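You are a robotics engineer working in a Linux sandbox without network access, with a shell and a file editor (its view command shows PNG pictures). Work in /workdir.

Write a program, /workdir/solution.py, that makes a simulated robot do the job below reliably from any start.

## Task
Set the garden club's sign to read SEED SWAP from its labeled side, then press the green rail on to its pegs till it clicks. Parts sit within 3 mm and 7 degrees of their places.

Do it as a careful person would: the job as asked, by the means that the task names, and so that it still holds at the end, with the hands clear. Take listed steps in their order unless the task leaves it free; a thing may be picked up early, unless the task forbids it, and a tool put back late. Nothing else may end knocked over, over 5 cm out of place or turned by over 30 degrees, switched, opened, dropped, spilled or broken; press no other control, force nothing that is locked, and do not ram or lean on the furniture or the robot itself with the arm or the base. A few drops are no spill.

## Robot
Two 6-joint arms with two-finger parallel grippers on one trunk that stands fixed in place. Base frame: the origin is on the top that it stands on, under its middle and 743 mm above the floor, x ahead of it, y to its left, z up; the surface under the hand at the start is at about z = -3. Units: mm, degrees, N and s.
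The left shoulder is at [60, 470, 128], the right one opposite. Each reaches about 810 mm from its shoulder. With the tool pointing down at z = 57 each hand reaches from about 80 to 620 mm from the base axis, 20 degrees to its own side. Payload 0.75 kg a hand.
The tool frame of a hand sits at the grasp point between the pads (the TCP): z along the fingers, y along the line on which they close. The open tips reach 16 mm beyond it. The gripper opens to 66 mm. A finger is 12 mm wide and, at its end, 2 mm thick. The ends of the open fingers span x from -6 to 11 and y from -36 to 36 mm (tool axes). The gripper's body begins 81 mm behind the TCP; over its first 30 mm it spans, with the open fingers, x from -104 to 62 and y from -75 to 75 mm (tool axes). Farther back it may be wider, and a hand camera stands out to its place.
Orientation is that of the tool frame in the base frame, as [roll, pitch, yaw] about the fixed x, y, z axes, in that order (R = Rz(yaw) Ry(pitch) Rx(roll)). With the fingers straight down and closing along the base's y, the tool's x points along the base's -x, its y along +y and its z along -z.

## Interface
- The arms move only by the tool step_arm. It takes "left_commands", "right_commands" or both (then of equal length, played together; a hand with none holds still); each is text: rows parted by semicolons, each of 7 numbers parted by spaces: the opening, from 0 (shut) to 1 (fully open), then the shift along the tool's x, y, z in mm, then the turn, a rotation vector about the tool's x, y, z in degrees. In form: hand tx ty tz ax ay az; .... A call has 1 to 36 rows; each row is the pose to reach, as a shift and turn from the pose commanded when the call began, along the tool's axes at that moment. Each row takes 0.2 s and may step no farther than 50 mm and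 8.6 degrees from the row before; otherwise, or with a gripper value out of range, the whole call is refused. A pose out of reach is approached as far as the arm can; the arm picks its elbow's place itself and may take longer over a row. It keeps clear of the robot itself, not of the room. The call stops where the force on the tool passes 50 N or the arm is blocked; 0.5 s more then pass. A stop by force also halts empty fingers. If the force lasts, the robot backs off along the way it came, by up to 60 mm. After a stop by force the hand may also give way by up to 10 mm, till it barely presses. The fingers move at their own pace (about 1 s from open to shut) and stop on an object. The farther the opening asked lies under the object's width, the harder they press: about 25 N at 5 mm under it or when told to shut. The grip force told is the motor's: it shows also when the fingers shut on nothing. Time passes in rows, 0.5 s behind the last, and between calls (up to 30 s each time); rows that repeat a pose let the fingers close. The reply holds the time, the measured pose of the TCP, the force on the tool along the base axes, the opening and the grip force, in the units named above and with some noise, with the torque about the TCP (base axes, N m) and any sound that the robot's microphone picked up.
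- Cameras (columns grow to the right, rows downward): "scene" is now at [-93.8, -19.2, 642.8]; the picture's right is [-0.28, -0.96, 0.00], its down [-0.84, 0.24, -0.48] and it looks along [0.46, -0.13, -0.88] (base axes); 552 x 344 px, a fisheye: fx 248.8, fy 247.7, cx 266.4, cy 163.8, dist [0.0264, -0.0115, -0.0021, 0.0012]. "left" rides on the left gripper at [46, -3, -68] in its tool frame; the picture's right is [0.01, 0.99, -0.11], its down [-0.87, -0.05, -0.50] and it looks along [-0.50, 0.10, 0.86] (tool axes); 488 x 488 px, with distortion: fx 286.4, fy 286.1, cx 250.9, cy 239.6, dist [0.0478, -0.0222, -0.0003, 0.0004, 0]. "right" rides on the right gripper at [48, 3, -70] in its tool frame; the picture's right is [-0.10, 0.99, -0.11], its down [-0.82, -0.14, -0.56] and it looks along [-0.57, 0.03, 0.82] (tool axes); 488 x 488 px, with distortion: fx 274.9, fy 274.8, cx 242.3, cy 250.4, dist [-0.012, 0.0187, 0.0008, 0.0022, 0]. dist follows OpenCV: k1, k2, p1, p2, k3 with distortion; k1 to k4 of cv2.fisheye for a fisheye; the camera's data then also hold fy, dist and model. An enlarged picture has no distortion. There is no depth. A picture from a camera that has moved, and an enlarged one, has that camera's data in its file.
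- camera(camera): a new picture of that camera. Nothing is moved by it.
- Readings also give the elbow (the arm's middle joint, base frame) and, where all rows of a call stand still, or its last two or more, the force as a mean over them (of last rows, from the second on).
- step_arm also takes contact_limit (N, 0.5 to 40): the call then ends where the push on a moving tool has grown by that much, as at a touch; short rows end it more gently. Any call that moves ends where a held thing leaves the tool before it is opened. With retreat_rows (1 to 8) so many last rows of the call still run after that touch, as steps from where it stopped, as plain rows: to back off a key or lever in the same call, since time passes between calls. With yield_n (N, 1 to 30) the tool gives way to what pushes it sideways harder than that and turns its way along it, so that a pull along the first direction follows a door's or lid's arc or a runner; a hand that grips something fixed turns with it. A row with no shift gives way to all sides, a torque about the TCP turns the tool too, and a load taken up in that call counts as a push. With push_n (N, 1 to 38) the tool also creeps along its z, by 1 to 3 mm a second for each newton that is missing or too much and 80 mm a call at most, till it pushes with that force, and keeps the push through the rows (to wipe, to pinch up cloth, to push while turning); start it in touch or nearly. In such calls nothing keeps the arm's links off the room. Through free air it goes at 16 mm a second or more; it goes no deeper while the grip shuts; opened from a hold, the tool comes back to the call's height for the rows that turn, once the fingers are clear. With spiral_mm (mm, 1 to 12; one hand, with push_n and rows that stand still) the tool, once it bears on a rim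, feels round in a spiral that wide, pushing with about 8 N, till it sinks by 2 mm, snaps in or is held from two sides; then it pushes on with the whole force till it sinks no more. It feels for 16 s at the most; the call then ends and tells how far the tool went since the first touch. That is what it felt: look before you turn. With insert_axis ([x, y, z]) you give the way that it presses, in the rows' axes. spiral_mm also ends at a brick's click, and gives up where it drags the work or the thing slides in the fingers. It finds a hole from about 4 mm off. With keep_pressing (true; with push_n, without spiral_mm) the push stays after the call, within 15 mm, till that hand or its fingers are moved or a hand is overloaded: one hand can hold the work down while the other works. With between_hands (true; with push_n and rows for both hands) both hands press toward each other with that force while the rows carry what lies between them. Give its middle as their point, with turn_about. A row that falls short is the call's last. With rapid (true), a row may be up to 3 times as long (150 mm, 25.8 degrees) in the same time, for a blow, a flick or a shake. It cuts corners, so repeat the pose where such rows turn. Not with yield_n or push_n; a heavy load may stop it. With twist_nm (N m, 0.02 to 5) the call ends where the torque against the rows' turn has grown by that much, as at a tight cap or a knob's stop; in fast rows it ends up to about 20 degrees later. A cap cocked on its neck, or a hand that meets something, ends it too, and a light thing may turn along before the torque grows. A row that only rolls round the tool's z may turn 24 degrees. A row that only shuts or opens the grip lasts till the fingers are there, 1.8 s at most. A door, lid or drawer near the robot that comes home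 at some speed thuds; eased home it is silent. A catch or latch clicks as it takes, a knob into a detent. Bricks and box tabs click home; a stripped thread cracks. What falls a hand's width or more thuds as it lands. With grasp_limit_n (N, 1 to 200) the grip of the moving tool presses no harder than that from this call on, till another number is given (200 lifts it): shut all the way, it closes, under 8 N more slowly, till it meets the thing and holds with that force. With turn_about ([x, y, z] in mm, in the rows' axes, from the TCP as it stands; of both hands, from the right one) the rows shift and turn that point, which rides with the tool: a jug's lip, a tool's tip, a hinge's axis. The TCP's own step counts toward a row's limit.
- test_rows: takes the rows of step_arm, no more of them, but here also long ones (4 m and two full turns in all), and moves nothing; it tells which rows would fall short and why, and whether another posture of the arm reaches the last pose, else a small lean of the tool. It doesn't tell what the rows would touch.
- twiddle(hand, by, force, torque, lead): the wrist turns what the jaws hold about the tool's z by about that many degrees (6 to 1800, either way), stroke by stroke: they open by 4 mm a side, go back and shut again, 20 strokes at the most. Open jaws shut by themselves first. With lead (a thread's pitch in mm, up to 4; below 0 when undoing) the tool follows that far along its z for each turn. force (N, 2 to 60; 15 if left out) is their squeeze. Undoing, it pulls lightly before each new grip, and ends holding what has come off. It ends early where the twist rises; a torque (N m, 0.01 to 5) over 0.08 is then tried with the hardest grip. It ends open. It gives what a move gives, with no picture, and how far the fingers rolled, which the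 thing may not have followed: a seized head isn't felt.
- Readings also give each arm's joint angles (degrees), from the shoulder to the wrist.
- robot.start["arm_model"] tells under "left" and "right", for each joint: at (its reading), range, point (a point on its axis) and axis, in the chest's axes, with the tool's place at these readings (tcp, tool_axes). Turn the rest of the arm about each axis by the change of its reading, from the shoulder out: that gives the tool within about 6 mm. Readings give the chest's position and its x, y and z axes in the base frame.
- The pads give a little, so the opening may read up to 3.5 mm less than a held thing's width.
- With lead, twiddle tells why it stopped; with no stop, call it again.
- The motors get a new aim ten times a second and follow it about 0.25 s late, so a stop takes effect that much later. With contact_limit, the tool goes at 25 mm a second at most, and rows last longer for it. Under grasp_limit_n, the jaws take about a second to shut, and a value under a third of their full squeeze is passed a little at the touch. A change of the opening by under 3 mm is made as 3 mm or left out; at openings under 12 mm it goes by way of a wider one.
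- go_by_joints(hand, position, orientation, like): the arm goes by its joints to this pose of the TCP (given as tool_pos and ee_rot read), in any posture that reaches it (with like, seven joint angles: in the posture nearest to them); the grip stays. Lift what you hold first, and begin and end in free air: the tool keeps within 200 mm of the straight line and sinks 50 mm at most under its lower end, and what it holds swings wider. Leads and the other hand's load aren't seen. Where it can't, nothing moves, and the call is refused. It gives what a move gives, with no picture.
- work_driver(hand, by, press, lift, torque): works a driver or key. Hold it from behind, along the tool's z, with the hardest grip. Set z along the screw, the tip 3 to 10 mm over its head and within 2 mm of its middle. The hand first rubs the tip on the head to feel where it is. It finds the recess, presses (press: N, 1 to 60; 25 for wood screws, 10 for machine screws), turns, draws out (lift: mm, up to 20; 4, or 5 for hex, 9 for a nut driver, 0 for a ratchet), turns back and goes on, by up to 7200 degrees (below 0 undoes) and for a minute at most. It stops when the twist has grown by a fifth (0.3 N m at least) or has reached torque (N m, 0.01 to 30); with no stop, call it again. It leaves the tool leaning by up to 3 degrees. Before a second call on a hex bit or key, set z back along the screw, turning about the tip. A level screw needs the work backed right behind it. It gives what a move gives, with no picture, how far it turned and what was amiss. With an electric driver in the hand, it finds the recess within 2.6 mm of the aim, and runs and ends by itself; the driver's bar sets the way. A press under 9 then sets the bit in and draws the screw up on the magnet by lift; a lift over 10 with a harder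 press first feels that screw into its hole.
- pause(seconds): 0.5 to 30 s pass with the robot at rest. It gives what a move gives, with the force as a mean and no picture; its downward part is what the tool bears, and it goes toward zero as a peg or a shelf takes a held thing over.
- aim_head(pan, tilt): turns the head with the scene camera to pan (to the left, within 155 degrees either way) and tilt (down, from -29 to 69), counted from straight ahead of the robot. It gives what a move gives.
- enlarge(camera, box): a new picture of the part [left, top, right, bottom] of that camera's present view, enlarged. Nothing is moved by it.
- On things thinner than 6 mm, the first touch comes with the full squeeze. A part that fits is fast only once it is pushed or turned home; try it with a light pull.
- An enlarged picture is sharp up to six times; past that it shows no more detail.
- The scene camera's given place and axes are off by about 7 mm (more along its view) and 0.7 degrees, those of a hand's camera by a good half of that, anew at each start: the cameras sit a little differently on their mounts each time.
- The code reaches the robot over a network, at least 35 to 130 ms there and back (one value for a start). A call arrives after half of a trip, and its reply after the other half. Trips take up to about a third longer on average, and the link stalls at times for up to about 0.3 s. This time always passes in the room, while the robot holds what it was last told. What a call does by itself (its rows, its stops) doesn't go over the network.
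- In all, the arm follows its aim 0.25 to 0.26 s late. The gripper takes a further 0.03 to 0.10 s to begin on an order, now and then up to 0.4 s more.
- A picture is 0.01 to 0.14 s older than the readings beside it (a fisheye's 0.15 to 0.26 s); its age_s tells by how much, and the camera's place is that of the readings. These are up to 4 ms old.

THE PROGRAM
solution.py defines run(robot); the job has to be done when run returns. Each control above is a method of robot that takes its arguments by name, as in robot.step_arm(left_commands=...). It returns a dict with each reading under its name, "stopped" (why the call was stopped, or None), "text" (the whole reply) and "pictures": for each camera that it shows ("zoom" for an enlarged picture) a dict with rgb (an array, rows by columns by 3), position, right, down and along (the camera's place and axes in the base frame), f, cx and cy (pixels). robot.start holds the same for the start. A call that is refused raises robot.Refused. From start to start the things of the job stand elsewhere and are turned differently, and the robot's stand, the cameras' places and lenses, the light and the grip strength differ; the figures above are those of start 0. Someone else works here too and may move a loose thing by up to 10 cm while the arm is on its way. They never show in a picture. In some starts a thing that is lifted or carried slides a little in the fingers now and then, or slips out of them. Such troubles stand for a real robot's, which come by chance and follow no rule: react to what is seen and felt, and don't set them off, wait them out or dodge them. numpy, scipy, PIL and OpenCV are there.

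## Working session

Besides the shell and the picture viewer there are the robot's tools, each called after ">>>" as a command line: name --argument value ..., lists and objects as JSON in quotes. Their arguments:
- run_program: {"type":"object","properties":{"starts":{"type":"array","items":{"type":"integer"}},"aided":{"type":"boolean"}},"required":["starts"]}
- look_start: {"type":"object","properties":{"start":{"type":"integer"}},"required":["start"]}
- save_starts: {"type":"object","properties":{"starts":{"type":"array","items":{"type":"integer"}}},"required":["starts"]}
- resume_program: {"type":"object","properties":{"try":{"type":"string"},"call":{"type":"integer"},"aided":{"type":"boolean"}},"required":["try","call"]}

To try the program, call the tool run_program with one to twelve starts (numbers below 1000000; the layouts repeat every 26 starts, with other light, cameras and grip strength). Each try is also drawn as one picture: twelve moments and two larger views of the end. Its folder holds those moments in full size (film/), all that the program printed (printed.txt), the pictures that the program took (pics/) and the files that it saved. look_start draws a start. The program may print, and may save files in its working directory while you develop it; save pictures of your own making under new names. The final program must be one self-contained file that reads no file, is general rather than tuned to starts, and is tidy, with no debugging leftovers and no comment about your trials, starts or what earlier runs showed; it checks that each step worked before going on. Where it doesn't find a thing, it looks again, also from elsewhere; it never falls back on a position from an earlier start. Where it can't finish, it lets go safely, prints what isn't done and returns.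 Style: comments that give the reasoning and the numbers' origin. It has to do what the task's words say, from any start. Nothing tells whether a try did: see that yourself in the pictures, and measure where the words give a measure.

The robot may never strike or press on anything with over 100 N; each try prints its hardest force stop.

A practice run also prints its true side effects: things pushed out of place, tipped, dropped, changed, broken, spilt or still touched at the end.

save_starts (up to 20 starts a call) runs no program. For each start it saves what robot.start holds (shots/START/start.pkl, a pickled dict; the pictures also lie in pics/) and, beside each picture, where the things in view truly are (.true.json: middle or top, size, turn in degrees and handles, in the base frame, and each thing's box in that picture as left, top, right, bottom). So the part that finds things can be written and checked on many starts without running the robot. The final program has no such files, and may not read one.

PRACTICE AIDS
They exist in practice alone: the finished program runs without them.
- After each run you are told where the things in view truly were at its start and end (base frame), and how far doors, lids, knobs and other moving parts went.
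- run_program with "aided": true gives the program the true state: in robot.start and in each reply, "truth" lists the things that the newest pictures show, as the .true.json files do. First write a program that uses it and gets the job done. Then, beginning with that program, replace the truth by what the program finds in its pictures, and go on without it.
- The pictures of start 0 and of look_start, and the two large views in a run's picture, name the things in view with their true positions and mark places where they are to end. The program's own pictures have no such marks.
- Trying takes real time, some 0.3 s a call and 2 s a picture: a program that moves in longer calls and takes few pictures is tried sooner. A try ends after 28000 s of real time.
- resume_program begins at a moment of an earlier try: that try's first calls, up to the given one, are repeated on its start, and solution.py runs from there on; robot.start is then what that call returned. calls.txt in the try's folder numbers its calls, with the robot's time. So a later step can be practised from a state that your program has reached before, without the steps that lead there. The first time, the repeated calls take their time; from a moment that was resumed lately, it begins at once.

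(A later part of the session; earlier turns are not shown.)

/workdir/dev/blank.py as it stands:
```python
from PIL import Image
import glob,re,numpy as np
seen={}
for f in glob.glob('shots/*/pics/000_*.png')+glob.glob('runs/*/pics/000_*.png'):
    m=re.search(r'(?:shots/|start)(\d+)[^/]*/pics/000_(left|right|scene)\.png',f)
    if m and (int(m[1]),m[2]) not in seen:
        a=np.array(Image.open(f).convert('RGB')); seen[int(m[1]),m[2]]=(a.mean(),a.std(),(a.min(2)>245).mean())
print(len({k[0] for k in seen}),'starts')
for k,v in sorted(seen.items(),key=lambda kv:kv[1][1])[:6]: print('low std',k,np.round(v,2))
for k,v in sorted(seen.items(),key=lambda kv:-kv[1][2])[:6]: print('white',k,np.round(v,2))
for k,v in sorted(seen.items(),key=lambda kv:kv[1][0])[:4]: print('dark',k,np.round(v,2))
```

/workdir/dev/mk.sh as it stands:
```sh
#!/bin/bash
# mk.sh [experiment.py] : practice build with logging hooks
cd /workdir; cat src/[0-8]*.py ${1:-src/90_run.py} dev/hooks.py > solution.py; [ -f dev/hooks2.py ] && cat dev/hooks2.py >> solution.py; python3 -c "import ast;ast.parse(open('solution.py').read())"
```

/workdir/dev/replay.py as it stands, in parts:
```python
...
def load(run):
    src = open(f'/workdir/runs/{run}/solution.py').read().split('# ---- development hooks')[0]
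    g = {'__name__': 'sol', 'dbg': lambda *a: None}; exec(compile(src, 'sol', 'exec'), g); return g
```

```bash
cd /workdir; python3 dev/blank.py; cat > dev/mounts.py <<'E'
import glob,pickle,numpy as np
from scipy.spatial.transform import Rotation as R
rows=[]
for f in glob.glob('shots/*/start.pkl'):
    s=pickle.load(open(f,'rb'))
    for h in('left','right'):
        p=s['pictures'][h]; M=R.from_euler('xyz',s[h+'_ee_rot'],degrees=True).as_matrix()
        rows.append((int(f.split('/')[1]),h=='left',*(M.T@(np.array(p['position'])-s[h+'_tool_pos'])),*(M.T@p['along']),*(M.T@p['right']),np.asarray(p['rgb']).std()))
a=np.array(rows); np.set_printoptions(precision=2,suppress=True,linewidth=200)
print(len(a)); print(a[a[:,-1]<20]); print(np.percentile(a[:,2:],[0,2,50,98,100],axis=0))
E
python3 dev/mounts.py
```

```text
201 starts
low std (263, 'left') [253.94   1.58   1.  ]
low std (9, 'right') [67.22 28.39  0.  ]
low std (340, 'left') [71.47 28.89  0.  ]
low std (81, 'scene') [54.2 30.9  0. ]
low std (417, 'left') [82.68 31.28  0.  ]
low std (31, 'left') [70.41 31.52  0.  ]
white (263, 'left') [253.94   1.58   1.  ]
white (372, 'scene') [190.74  78.34   0.36]
white (80, 'scene') [1.3997e+02 6.7630e+01 5.0000e-02]
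white (357, 'scene') [1.5242e+02 6.9440e+01 3.0000e-02]
white (67, 'right') [1.1668e+02 5.5610e+01 2.0000e-02]
white (41, 'scene') [1.3026e+02 6.0370e+01 2.0000e-02]
dark (81, 'scene') [54.2 30.9  0. ]
dark (9, 'right') [67.22 28.39  0.  ]
dark (337, 'right') [68.78 33.88  0.  ]
dark (329, 'right') [69.34 33.53  0.  ]
272
[[263.     1.    48.29   0.97 -65.99  -0.51  -0.04   0.86   0.08   0.99   0.1    1.58]]
[[ 43.08 -10.07 -73.51  -0.65  -0.1    0.76  -0.18   0.98  -0.11   1.58]
 [ 44.78  -9.18 -73.05  -0.64  -0.1    0.77  -0.14   0.99  -0.1   31.85]
 [ 50.22   0.1  -69.45  -0.58   0.     0.81  -0.     1.    -0.    44.28]
 [ 56.46   8.98 -65.52  -0.5    0.1    0.86   0.14   1.     0.09  61.1 ]
 [ 57.37   9.65 -65.02  -0.5    0.11   0.87   0.16   1.     0.11  65.83]]
```

```bash
cd /workdir && python3 - <<'E'
from PIL import Image
ims=[Image.open('shots/%d/pics/000_%s.png'%(s,n)) for s in (372,357) for n in ('scene','left','right')]
W=Image.new('RGB',(1560,980))
for k,i in enumerate(ims):
    W.paste(i,((0,560,1060)[k%3],490*(k//3)))
W.save('tmp/m372.png')
E
cat src/50_plan.py src/60_tiles.py src/70_rail.py
```

```text
# ------------------------------------------------------- which tile goes when
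GRIP_DEPTH = 10.0      # pads' middle under a tile's top: the fingers cover its upper 27 mm
CLEAR_Z = 120.0        # what is carried passes 25 mm over the pegs
LEANS = {0: 0.0, 12: 0.05, -12: 0.6, 22: 2.2}     # lean of the hand in the tile's plane, and its cost

Place = namedtuple("Place", "rack slot")
# A side is +1 or -1: where along the rack's x the hand's camera is.
Move = namedtuple("Move", "arm lean source source_side target target_side")


def grip_pose(place, side, lean):
    """The tool's pose while it holds, by its faces, a tile that sits in a place."""
    rack, slot = place
    grip = pose([0, 0, TILE[2] * rack.size - GRIP_DEPTH]) @ pointing_down(90 - 90 * side, lean) @ pose(-PAD)
    return rack.world @ rack.seat(slot) @ grip


def carrying_height(rack):
    """How far a tile has to rise from its seat to pass over everything."""
    return CLEAR_Z - TOP_Z - rack.floor * rack.size


def sees_foot(arm, lean):
    """Whether the hand's camera, as it sits, shows the slot's end ahead of a held tile."""
    end = apply(inv(pointing_down(0, lean) @ pose(-PAD) @ arm.eye.local), [TILE[0] / 2 + 5, 0, GRIP_DEPTH - TILE[2]])
    return end[1] / end[2] * arm.lens["f"] + arm.lens["cy"] > 5


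class Planner:
    """Neither arm reaches everywhere, nor with its hand both ways round, so
    a tile may have to be put down in a free slot and be taken anew. A state
    tells for each tile its place's number and whether it faces backwards."""

    def __init__(self, world, arms):
        self.tiles = [tile for tile in world.tiles if tile.parent in world.racks]
        self.places = [Place(rack, slot) for rack in world.racks for slot in range(len(rack.slots))]
        self.moves = [[] for _ in self.places]      # from each place: target, whether it turns the tile, cost, move
        for arm, (lean, cost) in product(arms, LEANS.items()):
            cost += 0 if sees_foot(arm, lean) else 3
            grips = [(k, side) for (k, place), side in product(enumerate(self.places), (1, -1))
                     if all(arm.reaches(raised(grip_pose(place, side, lean), z))
                            for z in (carrying_height(place.rack), 0))]
            for (a, side_a), (b, side_b) in product(grips, grips):
                move = Move(arm, lean, self.places[a], side_a, self.places[b], side_b)
                half_turn = side_a * side_b * (move.source.rack.world[:3, 0] @ move.target.rack.world[:3, 0]) < 0
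                self.moves[a].append((b, side_a != side_b, 1 + cost + 0.05 * half_turn, move))
        # Least cost between any two positions of one tile, were all slots free.
        self.distance = np.full((len(self.places), 2) * 2, 1e3)
        for a, turned in np.ndindex(self.distance.shape[:2]):
            for b, turns, cost, _ in self.moves[a] + [(a, False, 0, None)]:
                self.distance[a, turned, b, turned ^ turns] = min(cost, self.distance[a, turned, b, turned ^ turns])
        for k, turned in np.ndindex(self.distance.shape[:2]):
            by_way_of_k = self.distance[..., k, turned, None, None] + self.distance[k, turned]
            self.distance = np.minimum(self.distance, by_way_of_k)
        # Tiles of one letter may go to either of its slots; spare ones end where they began.
        self.groups = [([i for i, tile in enumerate(self.tiles) if tile.letter == letter],
                        tuple((slot, 0) for slot in range(len(TEXT)) if TEXT[slot] == letter))
                       for letter in sorted(set(TEXT))]
        self.groups += [([i], ((self.places.index(tile.home[:2]), int(tile.home[2])),))
                        for i, tile in enumerate(self.tiles) if tile.letter not in set(TEXT)]

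    def plan(self, width=250):
        """The cheapest moves that a beam search finds."""
        @lru_cache(None)
        def left_for(positions, goals):
            return min(sum(float(self.distance[p + g]) for p, g in zip(chosen, goals))
                       for chosen in permutations(positions, len(goals)))

        def left(state, groups):
            return sum(left_for(tuple(state[i] for i in members), goals) for members, goals in groups)

        start = tuple((self.places.index((tile.parent, tile.slot)), int(tile.turned)) for tile in self.tiles)
        beam = [(0.0, left(start, self.groups), start, [])]
        for _ in range(30):
            found = {}
            for spent, to_go, state, moves in beam:
                if to_go < 0.5:
                    return moves
                for group in self.groups:
                    others = to_go - left(state, [group])
                    for i in group[0]:
                        for after, cost, move in self.steps(state, i):
                            if spent + cost < found.get(after, (np.inf,))[0]:
                                found[after] = (spent + cost, others + left(after, [group]), after, moves + [move])
            beam = sorted(found.values(), key=lambda entry: entry[0] + 1.2 * entry[1])[:width]
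        raise Trouble("the arms can't bring every tile to its slot")

    def steps(self, state, i):
        source, turned = state[i]
        taken = {place for place, _ in state} - {source}
        for target, turns, cost, move in self.moves[source]:
            if target not in taken:
                # Within a word, a neighbour on the camera's side hides the slot's end.
                beside = target + move.target_side
                hidden = target < len(TEXT) and beside in taken and beside // 4 == target // 4
                yield state[:i] + ((target, turned ^ turns),) + state[i + 1:], cost + 0.4 * hidden, move


# ------------------------------------------------------------- moving a tile
def draw_out(arm, tile):
    """Shuts the fingers on a tile and lifts it just clear of its slot."""
    rack = tile.parent
    arm.grasp(tile)
    rack.tiles[tile.slot], tile.read = None, False
    arm.lift(tile.point(0, 0, 0), 20)


def pick(world, arm, source, side, lean):
    """Takes a tile by its faces and raises it over everything else."""
    rack, slot = source
    tile = rack.tiles[slot]
    goal = grip_pose(source, side, lean)
    arm.opening = OPEN
    arm.swing(raised(goal, carrying_height(rack)))
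    look(world, arm, rack, after_travel=True)
    arm.opening = 30.0
    arm.move(raised(goal, 42))      # the fingertips are now 15 mm over the tile
    if look(world, arm, rack).support(tile)[0] < 0.4:
        raise Trouble("a tile isn't in its slot")
    arm.move(goal, 10)
    for _ in range(4):
        look(world, arm, rack)
        off = gap(arm.pose, goal)
        dbg('pick off', rack.world[:3, :3].T @ off[:3], rack.world[:3, :3].T @ off[3:])
        # Off its middle the fingers would push the light holder aside.
        if abs(off[:3] @ rack.world[:3, 1]) < 1 and norm(off[:2]) < 3 and abs(off[5]) < 1:
            break
        arm.nudge(arm.pose[:3, 3], off)
    draw_out(arm, tile)
    arm.move(raised(goal, carrying_height(rack)), 15)
    if not arm.feels(tile):
        raise Trouble("a tile slipped out of the fingers")


def pass_neighbours(world, arm, rack, seat):
    """Brings the held tile's foot down between the tops of its neighbours, which leave 4 mm on either side."""
    tile, top = arm.held, raised(seat, TILE[2] * rack.size)
    for _ in range(5):
        arm.move(arm.holding(raised(top, 12)))
        look(world, arm, rack)
        dbg('mid', twist(inv(top) @ tile.world))
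        if norm(gap(tile.world, top)[:2]) < 3:
            arm.move(arm.holding(raised(top, -15)), 7, free=False)
            look(world, arm, rack)
            dbg('between', twist(inv(top) @ tile.world))
            if gap(tile.world, top)[2] > 8:
                return
    raise Trouble("a tile doesn't pass between its neighbours")


def hover(world, arm, rack, mouth, zoom):
    """Brings the held tile's foot to some 5 mm over a slot's mouth. The mouth's
    bevel catches a foot up to 1.3 mm off, and going down adds some 0.6 mm."""
    tile = arm.held
    for tolerance in np.linspace(0.6, 1.3, 8):
        look(world, arm, rack, zoom)
        x, y, z, roll, pitch, yaw = twist(inv(mouth) @ tile.world)
        dbg('low', twist(inv(mouth) @ tile.world))
        if z > 12 or np.hypot(roll, pitch) > 2.5:
            arm.move(arm.holding(raised(mouth, 6)), 6)
        elif z < 2:
            arm.lift(tile.point(0, 0, 0), 5 - z)
        elif max(abs(x), abs(y) + abs(np.radians(yaw)) * TILE[0] / 2) > tolerance:
            arm.nudge(tile.point(0, 0, 0), gap(tile.world, mouth))
        else:
            return True
    return False


def insert(world, arm, rack, seat):
    """Lowers the held tile into a slot. It goes in stages, so that a tile that stands
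    on the rim is pressed only lightly; it is then rubbed in, or lifted and aimed anew."""
    tile, mouth = arm.held, raised(seat, (rack.dims[2] - rack.floor) * rack.size)
    zoom = [apply(mouth, [x, y, 0]) for x in (-30, 30) for y in (-15, 15)]

    def depth():
        return mouth[2, 3] - tile.world[2, 3]

    def is_inside(least):
        look(world, arm, rack, zoom)
        dbg('sunk', least, twist(inv(mouth) @ tile.world), arm.force)
        return depth() > least and arm.force[2] < 12      # friction alone shows up to 5 N

    def enters():
        arm.lift(tile.point(0, 0, 0), depth() - 5.5)
        if is_inside(2.5):
            return True
        dbg('RUB')
        arm.rub(gap(tile.world, raised(mouth, -4.5)) * [1, 1, 1, 0, 0, 1])
        return is_inside(1.5)

    arm.move(arm.holding(raised(mouth, 6)), 10)
    for _ in range(6):
        if hover(world, arm, rack, mouth, zoom):
            free_height = arm.pose[2, 3]
            if enters():
                arm.lift(tile.point(0, 0, 0), depth() - 10)
                if is_inside(6.5):
                    arm.lift(tile.point(0, 0, 0), gap(tile.world, seat)[2] - 0.5)
                    return
            dbg('MISSED')
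            arm.lift(tile.point(0, 0, 0), max(free_height - arm.pose[2, 3], 5))
    raise Trouble("a tile doesn't go into its slot")


def is_seated(world, arm, tile):
    """Whether a tile that was let go stands upright; it can jam in its slot at about 5 degrees."""
    views, seat = look(world, arm, tile.parent, corners(tile)).views, tile.local
    guesses = [seat @ pose([0, 0, abs(tilt) / 3], (0, tilt, 0)) for tilt in (0, -5, 5)]
    share, _, found = best_fit(views, world.bodies, {tile: [0.5, 0.5, 0.3, 1, 1, 1]}, (12, 6, 3), tile, guesses, [tile])
    tile.local = found[tile]
    dbg('seated', twist(inv(seat) @ tile.local), '%.2f' % share)
    return share > 0.35 and abs(twist(inv(seat) @ tile.local)[4]) < 3


def place(world, arm, target, turned):
    """Carries the held tile to a slot and lets it go once it is inside."""
    rack, slot = target
    tile = arm.held
    seat = rack.world @ rack.seat(slot, turned)
    arm.swing(arm.holding(raised(seat, carrying_height(rack))))
    look(world, arm, rack, after_travel=True)
    pass_neighbours(world, arm, rack, seat)
    for _ in range(3):
        insert(world, arm, rack, seat)
        arm.release()
        rack.take(tile, slot, turned)
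        if is_seated(world, arm, tile):
            arm.rise()
            return
        draw_out(arm, tile)
    raise Trouble("a tile doesn't settle in its slot")


def put_away(world, arm):
    """Puts the held tile into the nearest free slot, a holder's if there is one."""
    options = []
    for rack in world.racks:
        for slot, turned in product(range(len(rack.slots)), (False, True)):
            goal = arm.holding(rack.world @ rack.seat(slot, turned))
            if not rack.tiles[slot] and arm.reaches(goal) and arm.reaches(raised(goal, carrying_height(rack))):
                options.append((rack.is_stand, norm(gap(arm.pose, goal)), Place(rack, slot), turned))
    if not options:
        raise Trouble("no free slot is within reach")
    place(world, arm, *min(options, key=lambda option: option[:2])[2:])


# ------------------------------------------------------------------- the rail
RAIL_IN_HAND = [6.0, 0.3, 1.5, 1.0, 2.0, 0.4]     # a plain bar doesn't show where along it the hand is
TIP_CLEARANCE = 3.5      # fingertips over the rail's underside while they hold it
HARDEST_PRESS = 43.0     # a push fit takes up to 32 N, and the robot stops at 50 N


def rail_seat(world):
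    """The rail's pose on the posts; either end may go on either peg."""
    stand = world.stand
    turned = stand.world[:3, 0] @ world.rail.world[:3, 0] < 0
    return stand.world @ pose([0, 0, POST[2] * stand.size], (0, 0, 180 * turned))


def choose_hand(world, arms, x, z, rail_poses):
    """An arm, and its tool's pose in the rail's frame, with the fingertips
    near (x, 0, z) and as upright as it can for all these poses of the rail."""
    options = sorted(product((0, -20, 20, -40, 40), (1, -1), (0, 12, -12, 24, -24)),
                     key=lambda option: abs(option[0]) + abs(option[2]))
    nearest = sorted(arms, key=lambda arm: -arm.side * world.stand.world[1, 3])
    for (shift, side, lean), arm in product(options, nearest):
        tool = pose([x + shift, 0, z]) @ pointing_down(90 - 90 * side, lean) @ pose(-TIP)
        if all(arm.reaches(T @ tool) for T in rail_poses):
            dbg('rail grip', arm.name, shift, side, lean)
            make_room(arms, arm)
            return arm, tool
    raise Trouble("the rail is out of the arms' reach")


def pick_rail(world, arms):
    """Takes the rail by its long sides, lifts it, and returns the arm."""
    rail = world.rail
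    on_its_way = (rail.world, raised(rail.world, 50), raised(rail_seat(world), 45))
    arm, tool = choose_hand(world, arms, 0, TIP_CLEARANCE, on_its_way)
    goal = rail.world @ tool
    arm.opening = OPEN
    arm.swing(arm.within_reach(raised(goal, 150)))
    look(world, arm, rail, after_travel=True)
    arm.opening = 48.0
    arm.move(raised(goal, 35))
    look(world, arm, rail, after_travel=True)
    for _ in range(4):
        off, along = gap(arm.pose, goal), rail.world[:3, 0]
        off[:3] -= along * np.clip(off[:3] @ along, -8, 8)     # along the rail it matters little
        dbg('pick off', rail.world[:3, :3].T @ off[:3], rail.world[:3, :3].T @ off[3:])
        if norm(off[:2]) < 2 and abs(off[2]) < 2 and abs(off[5]) < 1.5:
            break
        arm.move(displaced(arm.pose, off), 8)
        look(world, arm, rail)
    arm.grasp(rail)
    arm.move(raised(arm.pose, 45), 8)
    arm.move(arm.within_reach(raised(goal, CLEAR_Z + 10)), 12)
    if not arm.feels(rail):
        raise Trouble("the rail slipped out of the fingers")
    return arm


def end_views(world):
    """Close pictures of each post with its end of the rail, by the scene camera,
    and their freedom. Enlargements agree with each other only to about 0.05
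    degrees, so each gets a frame of its own."""
    views, tips = [], corners(world.rail)
    for end in (-1, 1):
        post = [world.stand.point(end * x, y, z) for x in (150, 215) for y in (-30, 30) for z in (30, 125)]
        around = np.vstack([post, tips[norm(tips - post[0]) < PEG_X]])
        views.append(View(world.picture(around, 3), Frame(parent=world.eye)))
    return views, {view.frame: [0, 0, 0, 0.08, 0.08, 0.05] for view in views}


def hole_offsets(world):
    """Where the lower ends of the two holes are, counted from the feet of their pegs."""
    holes = np.array([[-PEG_X, 0, 0], [PEG_X, 0, 0]]) * world.scale
    return apply(inv(rail_seat(world)) @ world.rail.world, holes) - holes


def look_at_rail(world, arm, after_travel=False):
    """The hand's camera tells the held rail's height and slope, the scene camera where its ends are."""
    rail = world.rail
    loose = {arm.hand: AFTER_TRAVEL if after_travel else AFTER_STEP, rail: RAIL_IN_HAND}
    if after_travel:      # it may be too far off for the close pictures
        Fit([View(world.picture(corners(rail), 20), world.eye)], [rail], loose, (30, 30, 12, 6, 3))
    views, free = end_views(world)
    guesses = [rail.local @ pose([x, 0, 0], (0, slope, 0)) for slope in (0, -4, 4) for x in (0, -8, 8, -16, 16)]
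    share, fit, found = best_fit([arm.view()] + views, world.family(world.stand) + [rail], {**free, **loose},
                                 (24, 12, 6, 3), rail, guesses, [rail])
    if share < 0.5 or fit.support(world.stand)[0] < 0.5:
        dbg('rail not seen', share, fit.support(world.stand))
        raise Trouble("the rail isn't seen over the stand")
    arm.seen_at(found[arm.hand])
    rail.local = found[rail]
    dbg('rail', hole_offsets(world).round(1).tolist(), 'z %.1f' % hole_offsets(world)[:, 2].mean(), '%.2f %d' % fit.support(world.rail), '%.2f %d' % fit.support(world.stand), arm.force)


def lower_rail(world, arm):
    """Threads the held rail on to both pegs, whose tapered tops catch a hole up
    to 1.5 mm off. Its slope shows too poorly to tell which end is on, but its
    middle does: that stays half a peg's length up for each end that isn't."""
    rail, seat = world.rail, rail_seat(world)
    peg = (PEG_TOP - POST[2]) * world.scale

    def height():
        return hole_offsets(world)[:, 2].mean()

    arm.swing(arm.holding(raised(seat, 45)))
    look_at_rail(world, arm, after_travel=True)
    arm.move(arm.holding(raised(seat, 34)), 10)
    look_at_rail(world, arm)
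    for _ in range(3):
        arm.move(arm.holding(raised(seat, peg + 10)), 8)
        look_at_rail(world, arm)
        for tolerance in np.linspace(1.0, 2.0, 6):
            if norm(hole_offsets(world)[:, :2]).max() < tolerance:
                break
            arm.nudge(rail.point(0, 0, 0), gap(rail.world, seat))
            look_at_rail(world, arm)
        sinking = True
        for _ in range(8):
            goal = min(height(), peg) - 4.5
            if sinking:
                arm.lift(rail.point(0, 0, 0), goal - height())
            else:
                dbg('RUB')
                arm.rub(gap(rail.world, raised(seat, goal)) * [1, 1, 1, 0, 0, 1])
            look_at_rail(world, arm)
            if height() < 1.5 or arm.heard_click:
                return
            sinking = height() < goal + 2
        arm.lift(rail.point(0, 0, 0), peg + 6 - height())
        look_at_rail(world, arm)
    raise Trouble("the rail doesn't go on to both pegs")


def press_at(world, arms, x):
    """Presses on the rail's top with the shut fingers, which in a grip would slide
    down its sides. The soft arm adds some 2 N for each mm that its aim sinks."""
    rail = world.rail
    arm, tool = choose_hand(world, arms, x, RAIL[2] * rail.size, (rail.world, raised(rail.world, 35)))
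    arm.opening = 0.0
    arm.swing(raised(rail.world @ tool, 35))
    arm.grip(0.0)
    look(world, arm, world.stand, after_travel=True)
    for _ in range(3):
        arm.move(raised(rail.world @ tool, 7), 8)
        look(world, arm, world.stand)
        dbg('tip', apply(inv(rail.world) @ arm.pose, TIP))
        if abs(apply(inv(rail.world) @ arm.pose, TIP)[1]) < 3:
            break
    clear, height = arm.aim, arm.pose[2, 3]
    for depth in range(6, 90, 2):
        if arm.heard_click or norm(arm.force) > HARDEST_PRESS or height - arm.pose[2, 3] > 30:
            break
        aim = arm.solve(raised(arm.forward(clear)[0], -depth), arm.aim)
        arm.send([(arm.aim + aim) / 2, aim, aim])
        dbg('press', depth, arm.force, gap(rail.world @ tool, arm.pose))
    arm.send(np.linspace(arm.aim, clear, 8))
    arm.move(raised(arm.pose, 30), 12)
```

View /workdir/tmp/m372.png

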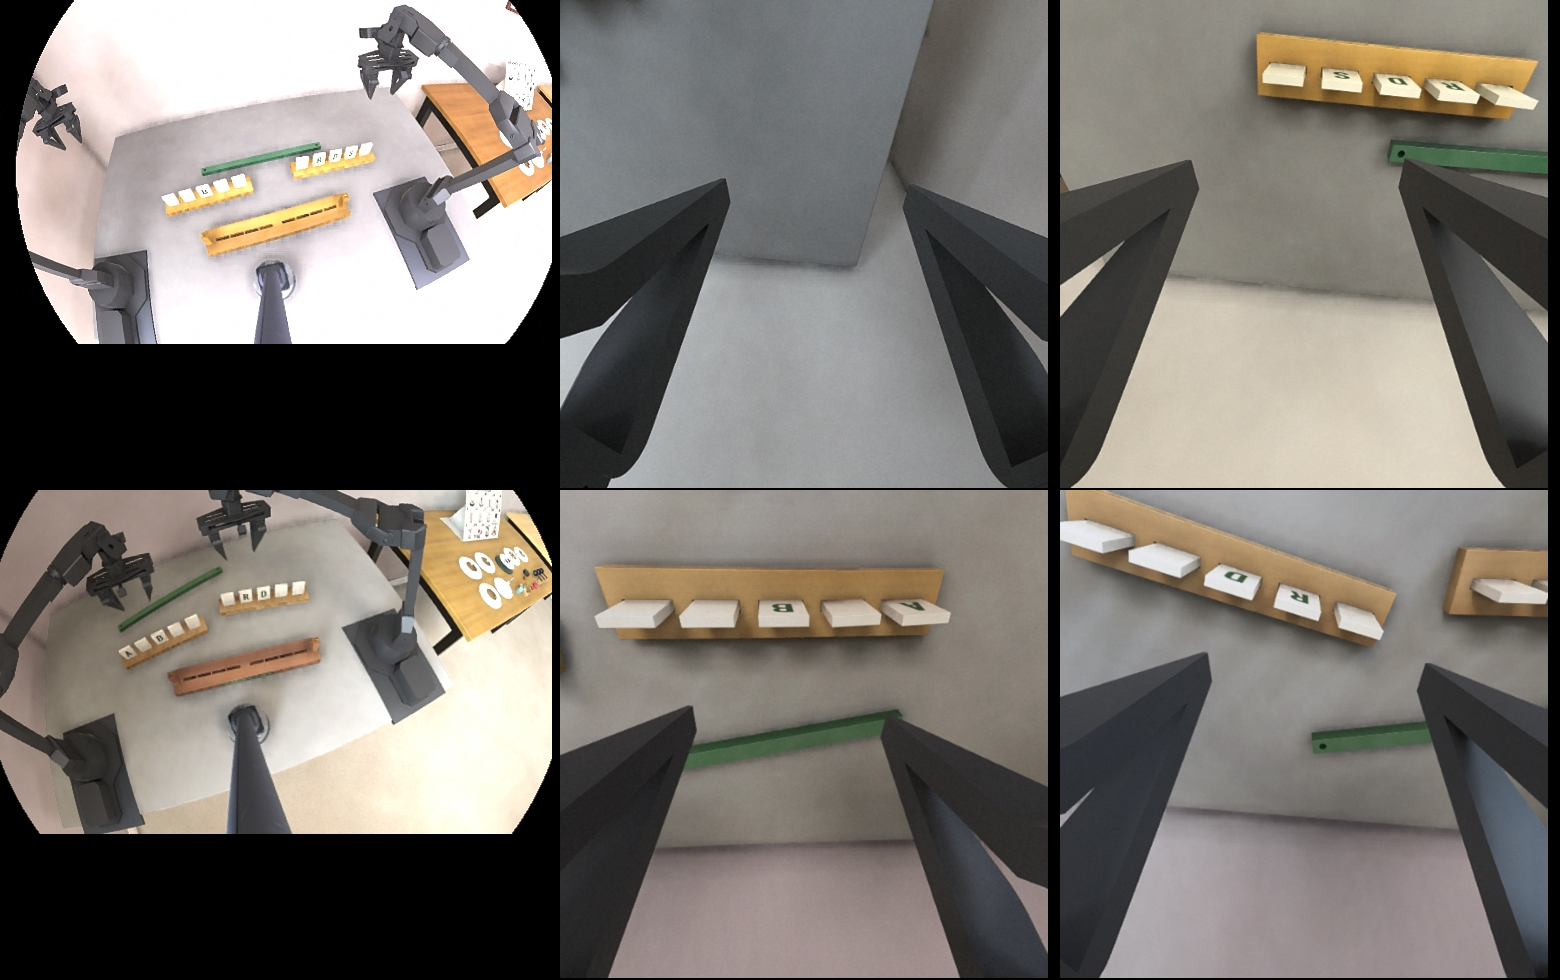

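```bash
cd /workdir && cp solution.py old/final_024.py && cat > solution.py <<'E'
import numpy as np
def run(robot):
    def s(tag,r):
        print(tag,{c:(round(float(np.mean(p['rgb'])),1),round(float(np.std(p['rgb'])),1)) for c,p in r['pictures'].items()})
    s('start',robot.start)
    for k in range(4):
        s('cam',robot.camera(camera='left'))
    s('cam',robot.camera(camera='scene'))
    s('zoom',robot.enlarge(camera='left',box=[0,330,150,480]))
    s('zoom scene',robot.enlarge(camera='scene',box=[150,120,400,270]))
    s('step',robot.step_arm(left_commands='0 0 0 -10 0 0 0;0 0 0 -10 0 0 0;0 0 0 -10 0 0 0;0 0 0 -10 0 0 0;0 0 0 -10 0 0 0'))
    s('cam',robot.camera(camera='left'))
    robot.aim_head(pan=0,tilt=60)
    for k in range(3):
        s('cam',robot.camera(camera='scene'))
    print(robot.camera(camera='left')['text'])
E
```

```text
(no output)
```

>>> run_program --starts '[263,372]' --aided true

```text
start 263: the program ran to its end; ended at 4 s after 14 calls; force stops 0; side effects: none; picture: runs/032_start263/film.png
truly, at the start (base frame, mm): sign stand middle [171.0, -80.0, 36.0], turned 78.0 degrees; letter p tile middle [328.0, 86.0, 30.0], turned -88.0 degrees; letter e tile middle [283.0, -222.0, 30.0], turned -94.0 degrees; letter s tile middle [271.0, -328.0, 30.0], turned 86.0 degrees; letter w tile middle [321.0, 247.0, 30.0], turned 92.0 degrees; letter d tile middle [323.0, 193.0, 30.0], turned 90.0 degrees; letter s tile middle [330.0, 32.0, 30.0], turned -90.0 degrees; letter a tile middle [295.0, -115.0, 30.0], turned 84.0 degrees; letter e tile middle [277.0, -275.0, 30.0], turned 82.0 degrees; top rail middle [398.0, -56.0, 0.0], turned 85.0 degrees; letter b tile middle [325.0, 139.0, 30.0], turned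 -88.0 degrees; letter holder middle [325.0, 139.0, 1.0], turned -88.0 degrees; letter r tile middle [289.0, -168.0, 30.0], turned -96.0 degrees; letter holder middle [283.0, -222.0, 1.0], turned -96.0 degrees
truly, at the end (base frame, mm): sign stand middle [171.0, -80.0, 36.0], turned 78.0 degrees; letter p tile middle [328.0, 86.0, 30.0], turned -88.0 degrees; letter e tile middle [283.0, -222.0, 30.0], turned -94.0 degrees; letter s tile middle [271.0, -328.0, 30.0], turned 86.0 degrees; letter w tile middle [321.0, 247.0, 30.0], turned 92.0 degrees; letter d tile middle [323.0, 193.0, 30.0], turned 90.0 degrees; letter s tile middle [330.0, 32.0, 30.0], turned -90.0 degrees; letter a tile middle [295.0, -115.0, 30.0], turned 84.0 degrees; letter e tile middle [277.0, -275.0, 30.0], turned 82.0 degrees; top rail middle [398.0, -56.0, 0.0], turned 85.0 degrees; letter b tile middle [325.0, 139.0, 30.0], turned -88.0 degrees; letter holder middle [325.0, 139.0, 1.0], turned -88.0 degrees; letter r tile middle [289.0, -168.0, 30.0], turned -96.0 degrees; letter holder middle [283.0, -222.0, 1.0], turned -96.0 degrees
start {'scene': (90.5, 44.0), 'right': (97.2, 38.6), 'left': (253.9, 1.6)}
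cam {'left': (253.9, 1.6)}
cam {'left': (254.0, 1.6)}
cam {'left': (253.9, 1.6)}
cam {'left': (253.9, 1.6)}
cam {'scene': (90.5, 44.0)}
zoom {'zoom': (253.9, 1.6)}
zoom scene {'zoom': (99.4, 33.3)}
step {}
cam {'left': (253.9, 1.6)}
cam {'scene': (85.1, 36.9)}
cam {'scene': (85.1, 36.9)}
cam {'scene': (85.1, 36.9)}
taken

start 372: the program ran to its end; ended at 4 s after 14 calls; force stops 0; side effects: none; picture: runs/032_start372/film.png
truly, at the start (base frame, mm): sign stand middle [148.0, -49.0, 40.0], turned 91.0 degrees; letter p tile middle [295.0, 249.0, 34.0], turned 92.0 degrees; letter e tile middle [297.0, 194.0, 34.0], turned 92.0 degrees; letter s tile middle [302.0, 84.0, 34.0], turned 92.0 degrees; letter w tile middle [315.0, -172.0, 34.0], turned 86.0 degrees; letter d tile middle [312.0, -282.0, 34.0], turned -92.0 degrees; letter s tile middle [311.0, -337.0, 34.0], turned -92.0 degrees; letter a tile middle [304.0, 28.0, 34.0], turned 95.0 degrees; letter e tile middle [309.0, -392.0, 34.0], turned 88.0 degrees; top rail middle [394.0, -55.0, 3.0], turned 89.0 degrees; letter r tile middle [313.0, -227.0, 34.0], turned -92.0 degrees; letter holder middle [312.0, -282.0, 4.0], turned -92.0 degrees; letter b tile middle [299.0, 139.0, 34.0], turned -88.0 degrees
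truly, at the end (base frame, mm): sign stand middle [148.0, -49.0, 40.0], turned 91.0 degrees; letter p tile middle [295.0, 249.0, 34.0], turned 92.0 degrees; letter e tile middle [297.0, 194.0, 34.0], turned 92.0 degrees; letter s tile middle [302.0, 84.0, 34.0], turned 92.0 degrees; letter w tile middle [315.0, -172.0, 34.0], turned 86.0 degrees; letter d tile middle [312.0, -282.0, 34.0], turned -92.0 degrees; letter s tile middle [311.0, -337.0, 34.0], turned -92.0 degrees; letter a tile middle [304.0, 28.0, 34.0], turned 95.0 degrees; letter e tile middle [309.0, -392.0, 34.0], turned 88.0 degrees; top rail middle [394.0, -55.0, 3.0], turned 89.0 degrees; letter r tile middle [313.0, -227.0, 34.0], turned -92.0 degrees; letter holder middle [312.0, -282.0, 4.0], turned -92.0 degrees; letter b tile middle [299.0, 139.0, 34.0], turned -88.0 degrees
start {'scene': (190.7, 78.3), 'right': (132.1, 55.6), 'left': (110.4, 44.1)}
cam {'left': (107.6, 43.1)}
cam {'left': (107.6, 43.1)}
cam {'left': (106.6, 42.8)}
cam {'left': (103.4, 41.6)}
cam {'scene': (190.7, 78.4)}
zoom {'zoom': (85.2, 60.3)}
zoom scene {'zoom': (220.1, 44.2)}
step {}
cam {'left': (91.7, 39.0)}
cam {'scene': (187.4, 78.6)}
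cam {'scene': (187.4, 78.6)}
cam {'scene': (187.4, 78.6)}
taken
```

```bash
cd /workdir && cp old/final_024.py solution.py
```

```text
(no output)
```

```bash
cd /workdir && cat > dev/extreme.py <<'E'
import glob,pickle,numpy as np,cv2
rows=[]
for f in glob.glob('shots/*/start.pkl'):
    n=int(f.split('/')[1])
    if n<300: continue
    s=pickle.load(open(f,'rb'))
    for k,h in enumerate(('scene','left','right')):
        a=np.asarray(s['pictures'][h]['rgb']).astype(np.float32)
        c=a[110:280,150:400] if k==0 else a[:200]
        r,g,b=np.moveaxis(np.log(c+12),-1,0); w=r-(g+b)/2; gr=g-(2*r+b)/3
        m=np.abs(w-np.percentile(w,40))<0.04
        gray=c.mean(2); noise=np.median(np.abs(gray-cv2.GaussianBlur(gray,(0,0),1.5))[m])/np.median(gray[m])
        g1=np.hypot(*np.gradient(gray)); g2=np.hypot(*np.gradient(cv2.GaussianBlur(gray,(0,0),2)))
        rows.append((n,k,np.median(gray[m]),np.median(w[m]),np.median(gr[m]),noise*100,np.percentile(g1,99.5)/np.percentile(g2,99.5)))
a=np.array(rows); np.set_printoptions(precision=2,suppress=True,linewidth=200)
for name,sel in(('scene',a[:,1]==0),('hand',a[:,1]>0)):
    b=a[sel]
    for j,t in enumerate(('bright','warm','green','noise','sharp')):
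        o=b[np.argsort(b[:,2+j])]
        print(name,t,[(int(r[0]),round(float(r[2+j]),2)) for r in o[[0,1,2,len(o)//2,-3,-2,-1]]])
E
python3 dev/extreme.py; cat dev/sum.sh
```

```text
scene bright [(415, 73.0), (405, 75.33), (313, 75.67), (410, 108.0), (356, 157.33), (357, 186.33), (372, 210.67)]
scene warm [(358, -0.19), (392, -0.09), (330, -0.09), (309, 0.01), (364, 0.13), (327, 0.17), (332, 0.17)]
scene green [(323, -0.09), (317, -0.09), (311, -0.08), (349, -0.0), (416, 0.06), (301, 0.08), (358, 0.08)]
scene noise [(357, 0.35), (372, 0.43), (331, 0.44), (418, 0.93), (359, 1.86), (381, 1.89), (405, 1.92)]
scene sharp [(388, 2.19), (303, 2.21), (391, 2.22), (376, 2.84), (302, 3.42), (360, 3.48), (412, 3.6)]
hand bright [(337, 71.67), (381, 72.67), (415, 77.33), (413, 112.67), (356, 170.67), (406, 176.0), (304, 177.0)]
hand warm [(397, -0.16), (392, -0.16), (302, -0.15), (344, 0.01), (351, 0.15), (326, 0.16), (350, 0.18)]
hand green [(379, -0.1), (322, -0.09), (373, -0.09), (384, -0.0), (405, 0.07), (361, 0.08), (392, 0.08)]
hand noise [(406, 0.22), (356, 0.28), (309, 0.29), (407, 0.63), (340, 1.55), (301, 1.56), (405, 1.59)]
hand sharp [(406, 1.43), (320, 1.47), (334, 1.52), (376, 2.13), (359, 2.9), (303, 2.93), (362, 2.98)]
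#!/bin/bash
cd /workdir/runs
for r in $1_start*; do f=$r/printed.txt; echo "== $r moves $(grep -c '] MOVE' $f) low $(grep -c '] low' $f) missed $(grep -c MISSED $f) rubs $(grep -c RUB $f) press $(grep -c '] press' $f)"; grep -E "CRASH|FAIL|STOP|>>|Trying|Not done|TRUTH|The sign|not seen|SLID" $f | cut -c1-${2:-170} | head -${3:-10}; done
```

```bash
cd /workdir && dev/mk.sh && wc -l solution.py
```

```text
1829 solution.py
```

>>> run_program --starts '[372,357,358,332,405,392,350,406,304,397,381,323]'

```text
start 372: the program ran to its end; ended at 547 s after 447 calls; force stops 0; side effects: none; picture: runs/033_start372/film.png
truly, at the start (base frame, mm): sign stand middle [148.0, -49.0, 40.0], turned 91.0 degrees; letter p tile middle [295.0, 249.0, 34.0], turned 92.0 degrees; letter e tile middle [297.0, 194.0, 34.0], turned 92.0 degrees; letter s tile middle [302.0, 84.0, 34.0], turned 92.0 degrees; letter w tile middle [315.0, -172.0, 34.0], turned 86.0 degrees; letter d tile middle [312.0, -282.0, 34.0], turned -92.0 degrees; letter s tile middle [311.0, -337.0, 34.0], turned -92.0 degrees; letter a tile middle [304.0, 28.0, 34.0], turned 95.0 degrees; letter e tile middle [309.0, -392.0, 34.0], turned 88.0 degrees; top rail middle [394.0, -55.0, 3.0], turned 89.0 degrees; letter r tile middle [313.0, -227.0, 34.0], turned -92.0 degrees; letter holder middle [312.0, -282.0, 4.0], turned -92.0 degrees; letter b tile middle [299.0, 139.0, 34.0], turned -88.0 degrees
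truly, at the end (base frame, mm): sign stand middle [148.0, -49.0, 40.0], turned 91.0 degrees; letter p tile middle [145.0, 108.0, 42.0], turned 91.0 degrees; letter e tile middle [150.0, -123.0, 42.0], turned 91.0 degrees; letter s tile middle [148.0, -16.0, 42.0], turned 92.0 degrees; letter w tile middle [147.0, 25.0, 42.0], turned 91.0 degrees; letter d tile middle [149.0, -81.0, 42.0], turned 91.0 degrees; letter s tile middle [152.0, -206.0, 42.0], turned 91.0 degrees; letter a tile middle [146.0, 67.0, 42.0], turned 91.0 degrees; letter e tile middle [150.0, -164.0, 42.0], turned 91.0 degrees; top rail middle [148.0, -49.0, 83.0], turned 91.0 degrees; letter holder middle [310.0, -283.0, 4.0], turned -92.0 degrees; letter r tile middle [312.0, -227.0, 34.0], turned -92.0 degrees; letter b tile middle [299.0, 139.0, 34.0], turned -88.0 degrees; letter holder middle [299.0, 139.0, 4.0], turned -88.0 degrees
                                                                                                                                                                                                                                                                                                                                                                                                                                                                                                                                                                                                                                                                                                                                                                                                                                                                                                                                                                                                                                                                                                                                                                                                                                                                                                                                                                                                                                                                                                                                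                                                                                                                                                                                                                                                                                                                                                                                                                                                                                                                                                                                                                                                                                                                                                                                                                                                                                                                                                                                                                                                                  .

start 357: the program ran to its end; ended at 564 s after 425 calls; force stops 0; side effects: none; picture: runs/033_start357/film.png
truly, at the start (base frame, mm): sign stand middle [151.0, -51.0, 42.0], turned -98.0 degrees; letter p tile middle [365.0, -74.0, 36.0], turned 79.0 degrees; letter e tile middle [318.0, 207.0, 36.0], turned 96.0 degrees; letter s tile middle [323.0, -285.0, 36.0], turned 79.0 degrees; letter w tile middle [334.0, -233.0, 36.0], turned 79.0 degrees; letter d tile middle [344.0, -180.0, 36.0], turned -101.0 degrees; letter s tile middle [329.0, 46.0, 36.0], turned 94.0 degrees; letter a tile middle [314.0, 261.0, 36.0], turned -84.0 degrees; letter e tile middle [325.0, 99.0, 36.0], turned 94.0 degrees; top rail middle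 [486.0, 103.0, 6.0], turned 103.0 degrees; letter b tile middle [321.0, 153.0, 36.0], turned -86.0 degrees; letter holder middle [321.0, 153.0, 7.0], turned -86.0 degrees; letter r tile middle [355.0, -127.0, 36.0], turned -101.0 degrees; letter holder middle [344.0, -180.0, 7.0], turned -101.0 degrees
truly, at the end (base frame, mm): sign stand middle [151.0, -53.0, 42.0], turned -98.0 degrees; letter p tile middle [131.0, -205.0, 44.0], turned -98.0 degrees; letter e tile middle [166.0, 59.0, 44.0], turned -98.0 degrees; letter s tile middle [147.0, -85.0, 44.0], turned -98.0 degrees; letter w tile middle [142.0, -125.0, 44.0], turned -97.0 degrees; letter d tile middle [156.0, -22.0, 44.0], turned -98.0 degrees; letter s tile middle [172.0, 99.0, 44.0], turned -98.0 degrees; letter a tile middle [136.0, -165.0, 44.0], turned -98.0 degrees; letter e tile middle [161.0, 19.0, 44.0], turned -97.0 degrees; top rail middle [151.0, -53.0, 84.0], turned 82.0 degrees; letter holder middle [343.0, -181.0, 7.0], turned -101.0 degrees; letter b tile middle [321.0, 155.0, 36.0], turned -86.0 degrees; letter holder middle [321.0, 155.0, 7.0], turned -86.0 degrees; letter r tile middle [354.0, -128.0, 36.0], turned -101.0 degrees
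                                                                                                                                                                                                                                                                                                                                                                                                                                                                                                                                                                                                                                                                                                                                                                                                                                                                                                                                                                                                                                                                                                                                                                                                                                                                                                                                                                                                                                                                                                                                                                                                                                                                                                                                                                                                                                                                                                                                                                                                                                                                                                                                                                                                                                                                                                                                                                                                                                                                                                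                                                                                                  .

start 358: the program ran to its end; ended at 490 s after 412 calls; force stops 0; side effects: none; picture: runs/033_start358/film.png
truly, at the start (base frame, mm): sign stand middle [142.0, -146.0, 45.0], turned -81.0 degrees; letter p tile middle [288.0, -246.0, 38.0], turned -85.0 degrees; letter e tile middle [302.0, -361.0, 38.0], turned 95.0 degrees; letter s tile middle [271.0, 134.0, 38.0], turned 86.0 degrees; letter w tile middle [279.0, 250.0, 38.0], turned 86.0 degrees; letter d tile middle [295.0, -303.0, 38.0], turned -83.0 degrees; letter s tile middle [266.0, 76.0, 38.0], turned -92.0 degrees; letter a tile middle [273.0, -131.0, 38.0], turned -83.0 degrees; letter e tile middle [283.0, 307.0, 38.0], turned -92.0 degrees; top rail middle [405.0, 114.0, 6.0], turned 94.0 degrees; letter r tile middle [281.0, -188.0, 38.0], turned -83.0 degrees; letter b tile middle [275.0, 192.0, 38.0], turned -94.0 degrees; letter holder middle [288.0, -246.0, 7.0], turned -83.0 degrees; letter holder middle [275.0, 192.0, 7.0], turned -94.0 degrees
truly, at the end (base frame, mm): sign stand middle [142.0, -146.0, 45.0], turned -81.0 degrees; letter p tile middle [168.0, -309.0, 47.0], turned -81.0 degrees; letter e tile middle [129.0, -70.0, 47.0], turned -81.0 degrees; letter s tile middle [115.0, 16.0, 47.0], turned -81.0 degrees; letter w tile middle [154.0, -223.0, 47.0], turned -81.0 degrees; letter d tile middle [136.0, -112.0, 47.0], turned -81.0 degrees; letter s tile middle [147.0, -180.0, 47.0], turned -81.0 degrees; letter a tile middle [161.0, -265.0, 47.0], turned -81.0 degrees; letter e tile middle [122.0, -27.0, 47.0], turned -81.0 degrees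; top rail middle [142.0, -146.0, 90.0], turned 99.0 degrees; letter holder middle [287.0, -246.0, 7.0], turned -83.0 degrees; letter b tile middle [275.0, 191.0, 38.0], turned -94.0 degrees; letter r tile middle [280.0, -189.0, 38.0], turned -83.0 degrees; letter holder middle [276.0, 191.0, 7.0], turned -95.0 degrees
                                                                                                                                                                                                                                                                                                                                                                                                                                                                                                                                                                                                                                                                                                                                                                                                                                                                                                                                                                                                                                                                                                                                                                                                                                                                                                                                                                                                                                                                                                                                                                                                                                                                                                                                                                                                                                                                                                                                                                                                                                                                                                                                                               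                                                                                                                                                                                                                                                                                                                                                                                                                                   .

start 332: the program ran to its end; ended at 501 s after 392 calls; force stops 0; side effects: none; picture: runs/033_start332/film.png
truly, at the start (base frame, mm): sign stand middle [142.0, -146.0, 45.0], turned -81.0 degrees; letter p tile middle [288.0, -246.0, 38.0], turned -85.0 degrees; letter e tile middle [302.0, -361.0, 38.0], turned 95.0 degrees; letter s tile middle [271.0, 134.0, 38.0], turned 86.0 degrees; letter w tile middle [279.0, 250.0, 38.0], turned 86.0 degrees; letter d tile middle [295.0, -303.0, 38.0], turned -83.0 degrees; letter s tile middle [266.0, 76.0, 38.0], turned -92.0 degrees; letter a tile middle [273.0, -131.0, 38.0], turned -83.0 degrees; letter e tile middle [283.0, 307.0, 38.0], turned -92.0 degrees; top rail middle [405.0, 114.0, 6.0], turned 94.0 degrees; letter b tile middle [275.0, 192.0, 38.0], turned -94.0 degrees; letter r tile middle [281.0, -188.0, 38.0], turned -83.0 degrees; letter holder middle [275.0, 192.0, 7.0], turned -94.0 degrees; letter holder middle [288.0, -246.0, 7.0], turned -83.0 degrees
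truly, at the end (base frame, mm): sign stand middle [142.0, -146.0, 45.0], turned -81.0 degrees; letter p tile middle [168.0, -308.0, 47.0], turned -81.0 degrees; letter e tile middle [129.0, -70.0, 47.0], turned -81.0 degrees; letter s tile middle [115.0, 16.0, 47.0], turned -81.0 degrees; letter w tile middle [154.0, -223.0, 47.0], turned -81.0 degrees; letter d tile middle [136.0, -113.0, 47.0], turned -81.0 degrees; letter s tile middle [147.0, -180.0, 47.0], turned -81.0 degrees; letter a tile middle [162.0, -266.0, 47.0], turned -81.0 degrees; letter e tile middle [122.0, -27.0, 47.0], turned -81.0 degrees; top rail middle [142.0, -146.0, 90.0], turned 99.0 degrees; letter holder middle [286.0, -247.0, 7.0], turned -83.0 degrees; letter b tile middle [274.0, 192.0, 38.0], turned -94.0 degrees; letter r tile middle [279.0, -189.0, 38.0], turned -83.0 degrees; letter holder middle [274.0, 192.0, 7.0], turned -94.0 degrees
                                                                                                                                                                                                                                                                                                                                                                                                                                                                                                                                                                                                                                                                                                                                                                                                                                                                                                                                                                                                                                                                                                                                                                                                                                                                                                                                                                                                                                                                                                                  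                                                                                                                                                                                                                                                                                                                                                                                                                                                                                                                                                                                                                                                                                                                                                                                                                                                                                                                                                                                                                                                                                .

start 405: the program ran to its end; ended at 508 s after 401 calls; force stops 0; side effects: none; picture: runs/033_start405/film.png
truly, at the start (base frame, mm): sign stand middle [190.0, -36.0, 45.0], turned -93.0 degrees; letter p tile middle [302.0, 85.0, 38.0], turned -91.0 degrees; letter e tile middle [324.0, -273.0, 38.0], turned -94.0 degrees; letter s tile middle [305.0, 144.0, 38.0], turned 87.0 degrees; letter w tile middle [331.0, -33.0, 38.0], turned 86.0 degrees; letter d tile middle [326.0, -213.0, 38.0], turned 88.0 degrees; letter s tile middle [312.0, 264.0, 38.0], turned -91.0 degrees; letter a tile middle [328.0, -153.0, 38.0], turned 88.0 degrees; letter e tile middle [315.0, 324.0, 38.0], turned -91.0 degrees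; top rail middle [446.0, 26.0, 5.0], turned -75.0 degrees; letter r tile middle [329.0, -93.0, 38.0], turned -92.0 degrees; letter holder middle [328.0, -153.0, 6.0], turned -92.0 degrees; letter b tile middle [308.0, 204.0, 38.0], turned -93.0 degrees; letter holder middle [308.0, 204.0, 6.0], turned -93.0 degrees
truly, at the end (base frame, mm): sign stand middle [190.0, -36.0, 45.0], turned -93.0 degrees; letter p tile middle [181.0, -206.0, 46.0], turned -93.0 degrees; letter e tile middle [195.0, 44.0, 46.0], turned -93.0 degrees; letter s tile middle [189.0, -72.0, 46.0], turned -93.0 degrees; letter w tile middle [186.0, -116.0, 46.0], turned -93.0 degrees; letter d tile middle [192.0, -1.0, 46.0], turned -93.0 degrees; letter s tile middle [200.0, 133.0, 46.0], turned -93.0 degrees; letter a tile middle [183.0, -161.0, 46.0], turned -93.0 degrees; letter e tile middle [197.0, 89.0, 46.0], turned -93.0 degrees; top rail middle [190.0, -36.0, 92.0], turned -93.0 degrees; letter b tile middle [308.0, 205.0, 38.0], turned -93.0 degrees; letter holder middle [308.0, 205.0, 6.0], turned -93.0 degrees; letter holder middle [327.0, -154.0, 6.0], turned -92.0 degrees
                                                                                                                                                                                                                                                                                                                                                                                                                                                                                                                                                                                                                                                                                                                                                                                                                                                                                                                                                                                                                                                                                                                                                                                                                                                           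                                                                                                                                                                                                                                                                                                                                                                                                                                                                                                                                                                                                                                                                                                                                                                                                                                                                                                                                                                                                                                                                                                                                                                                                                                                                                                                                       .

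start 392: the program ran to its end; ended at 541 s after 443 calls; force stops 0; side effects: none; picture: runs/033_start392/film.png
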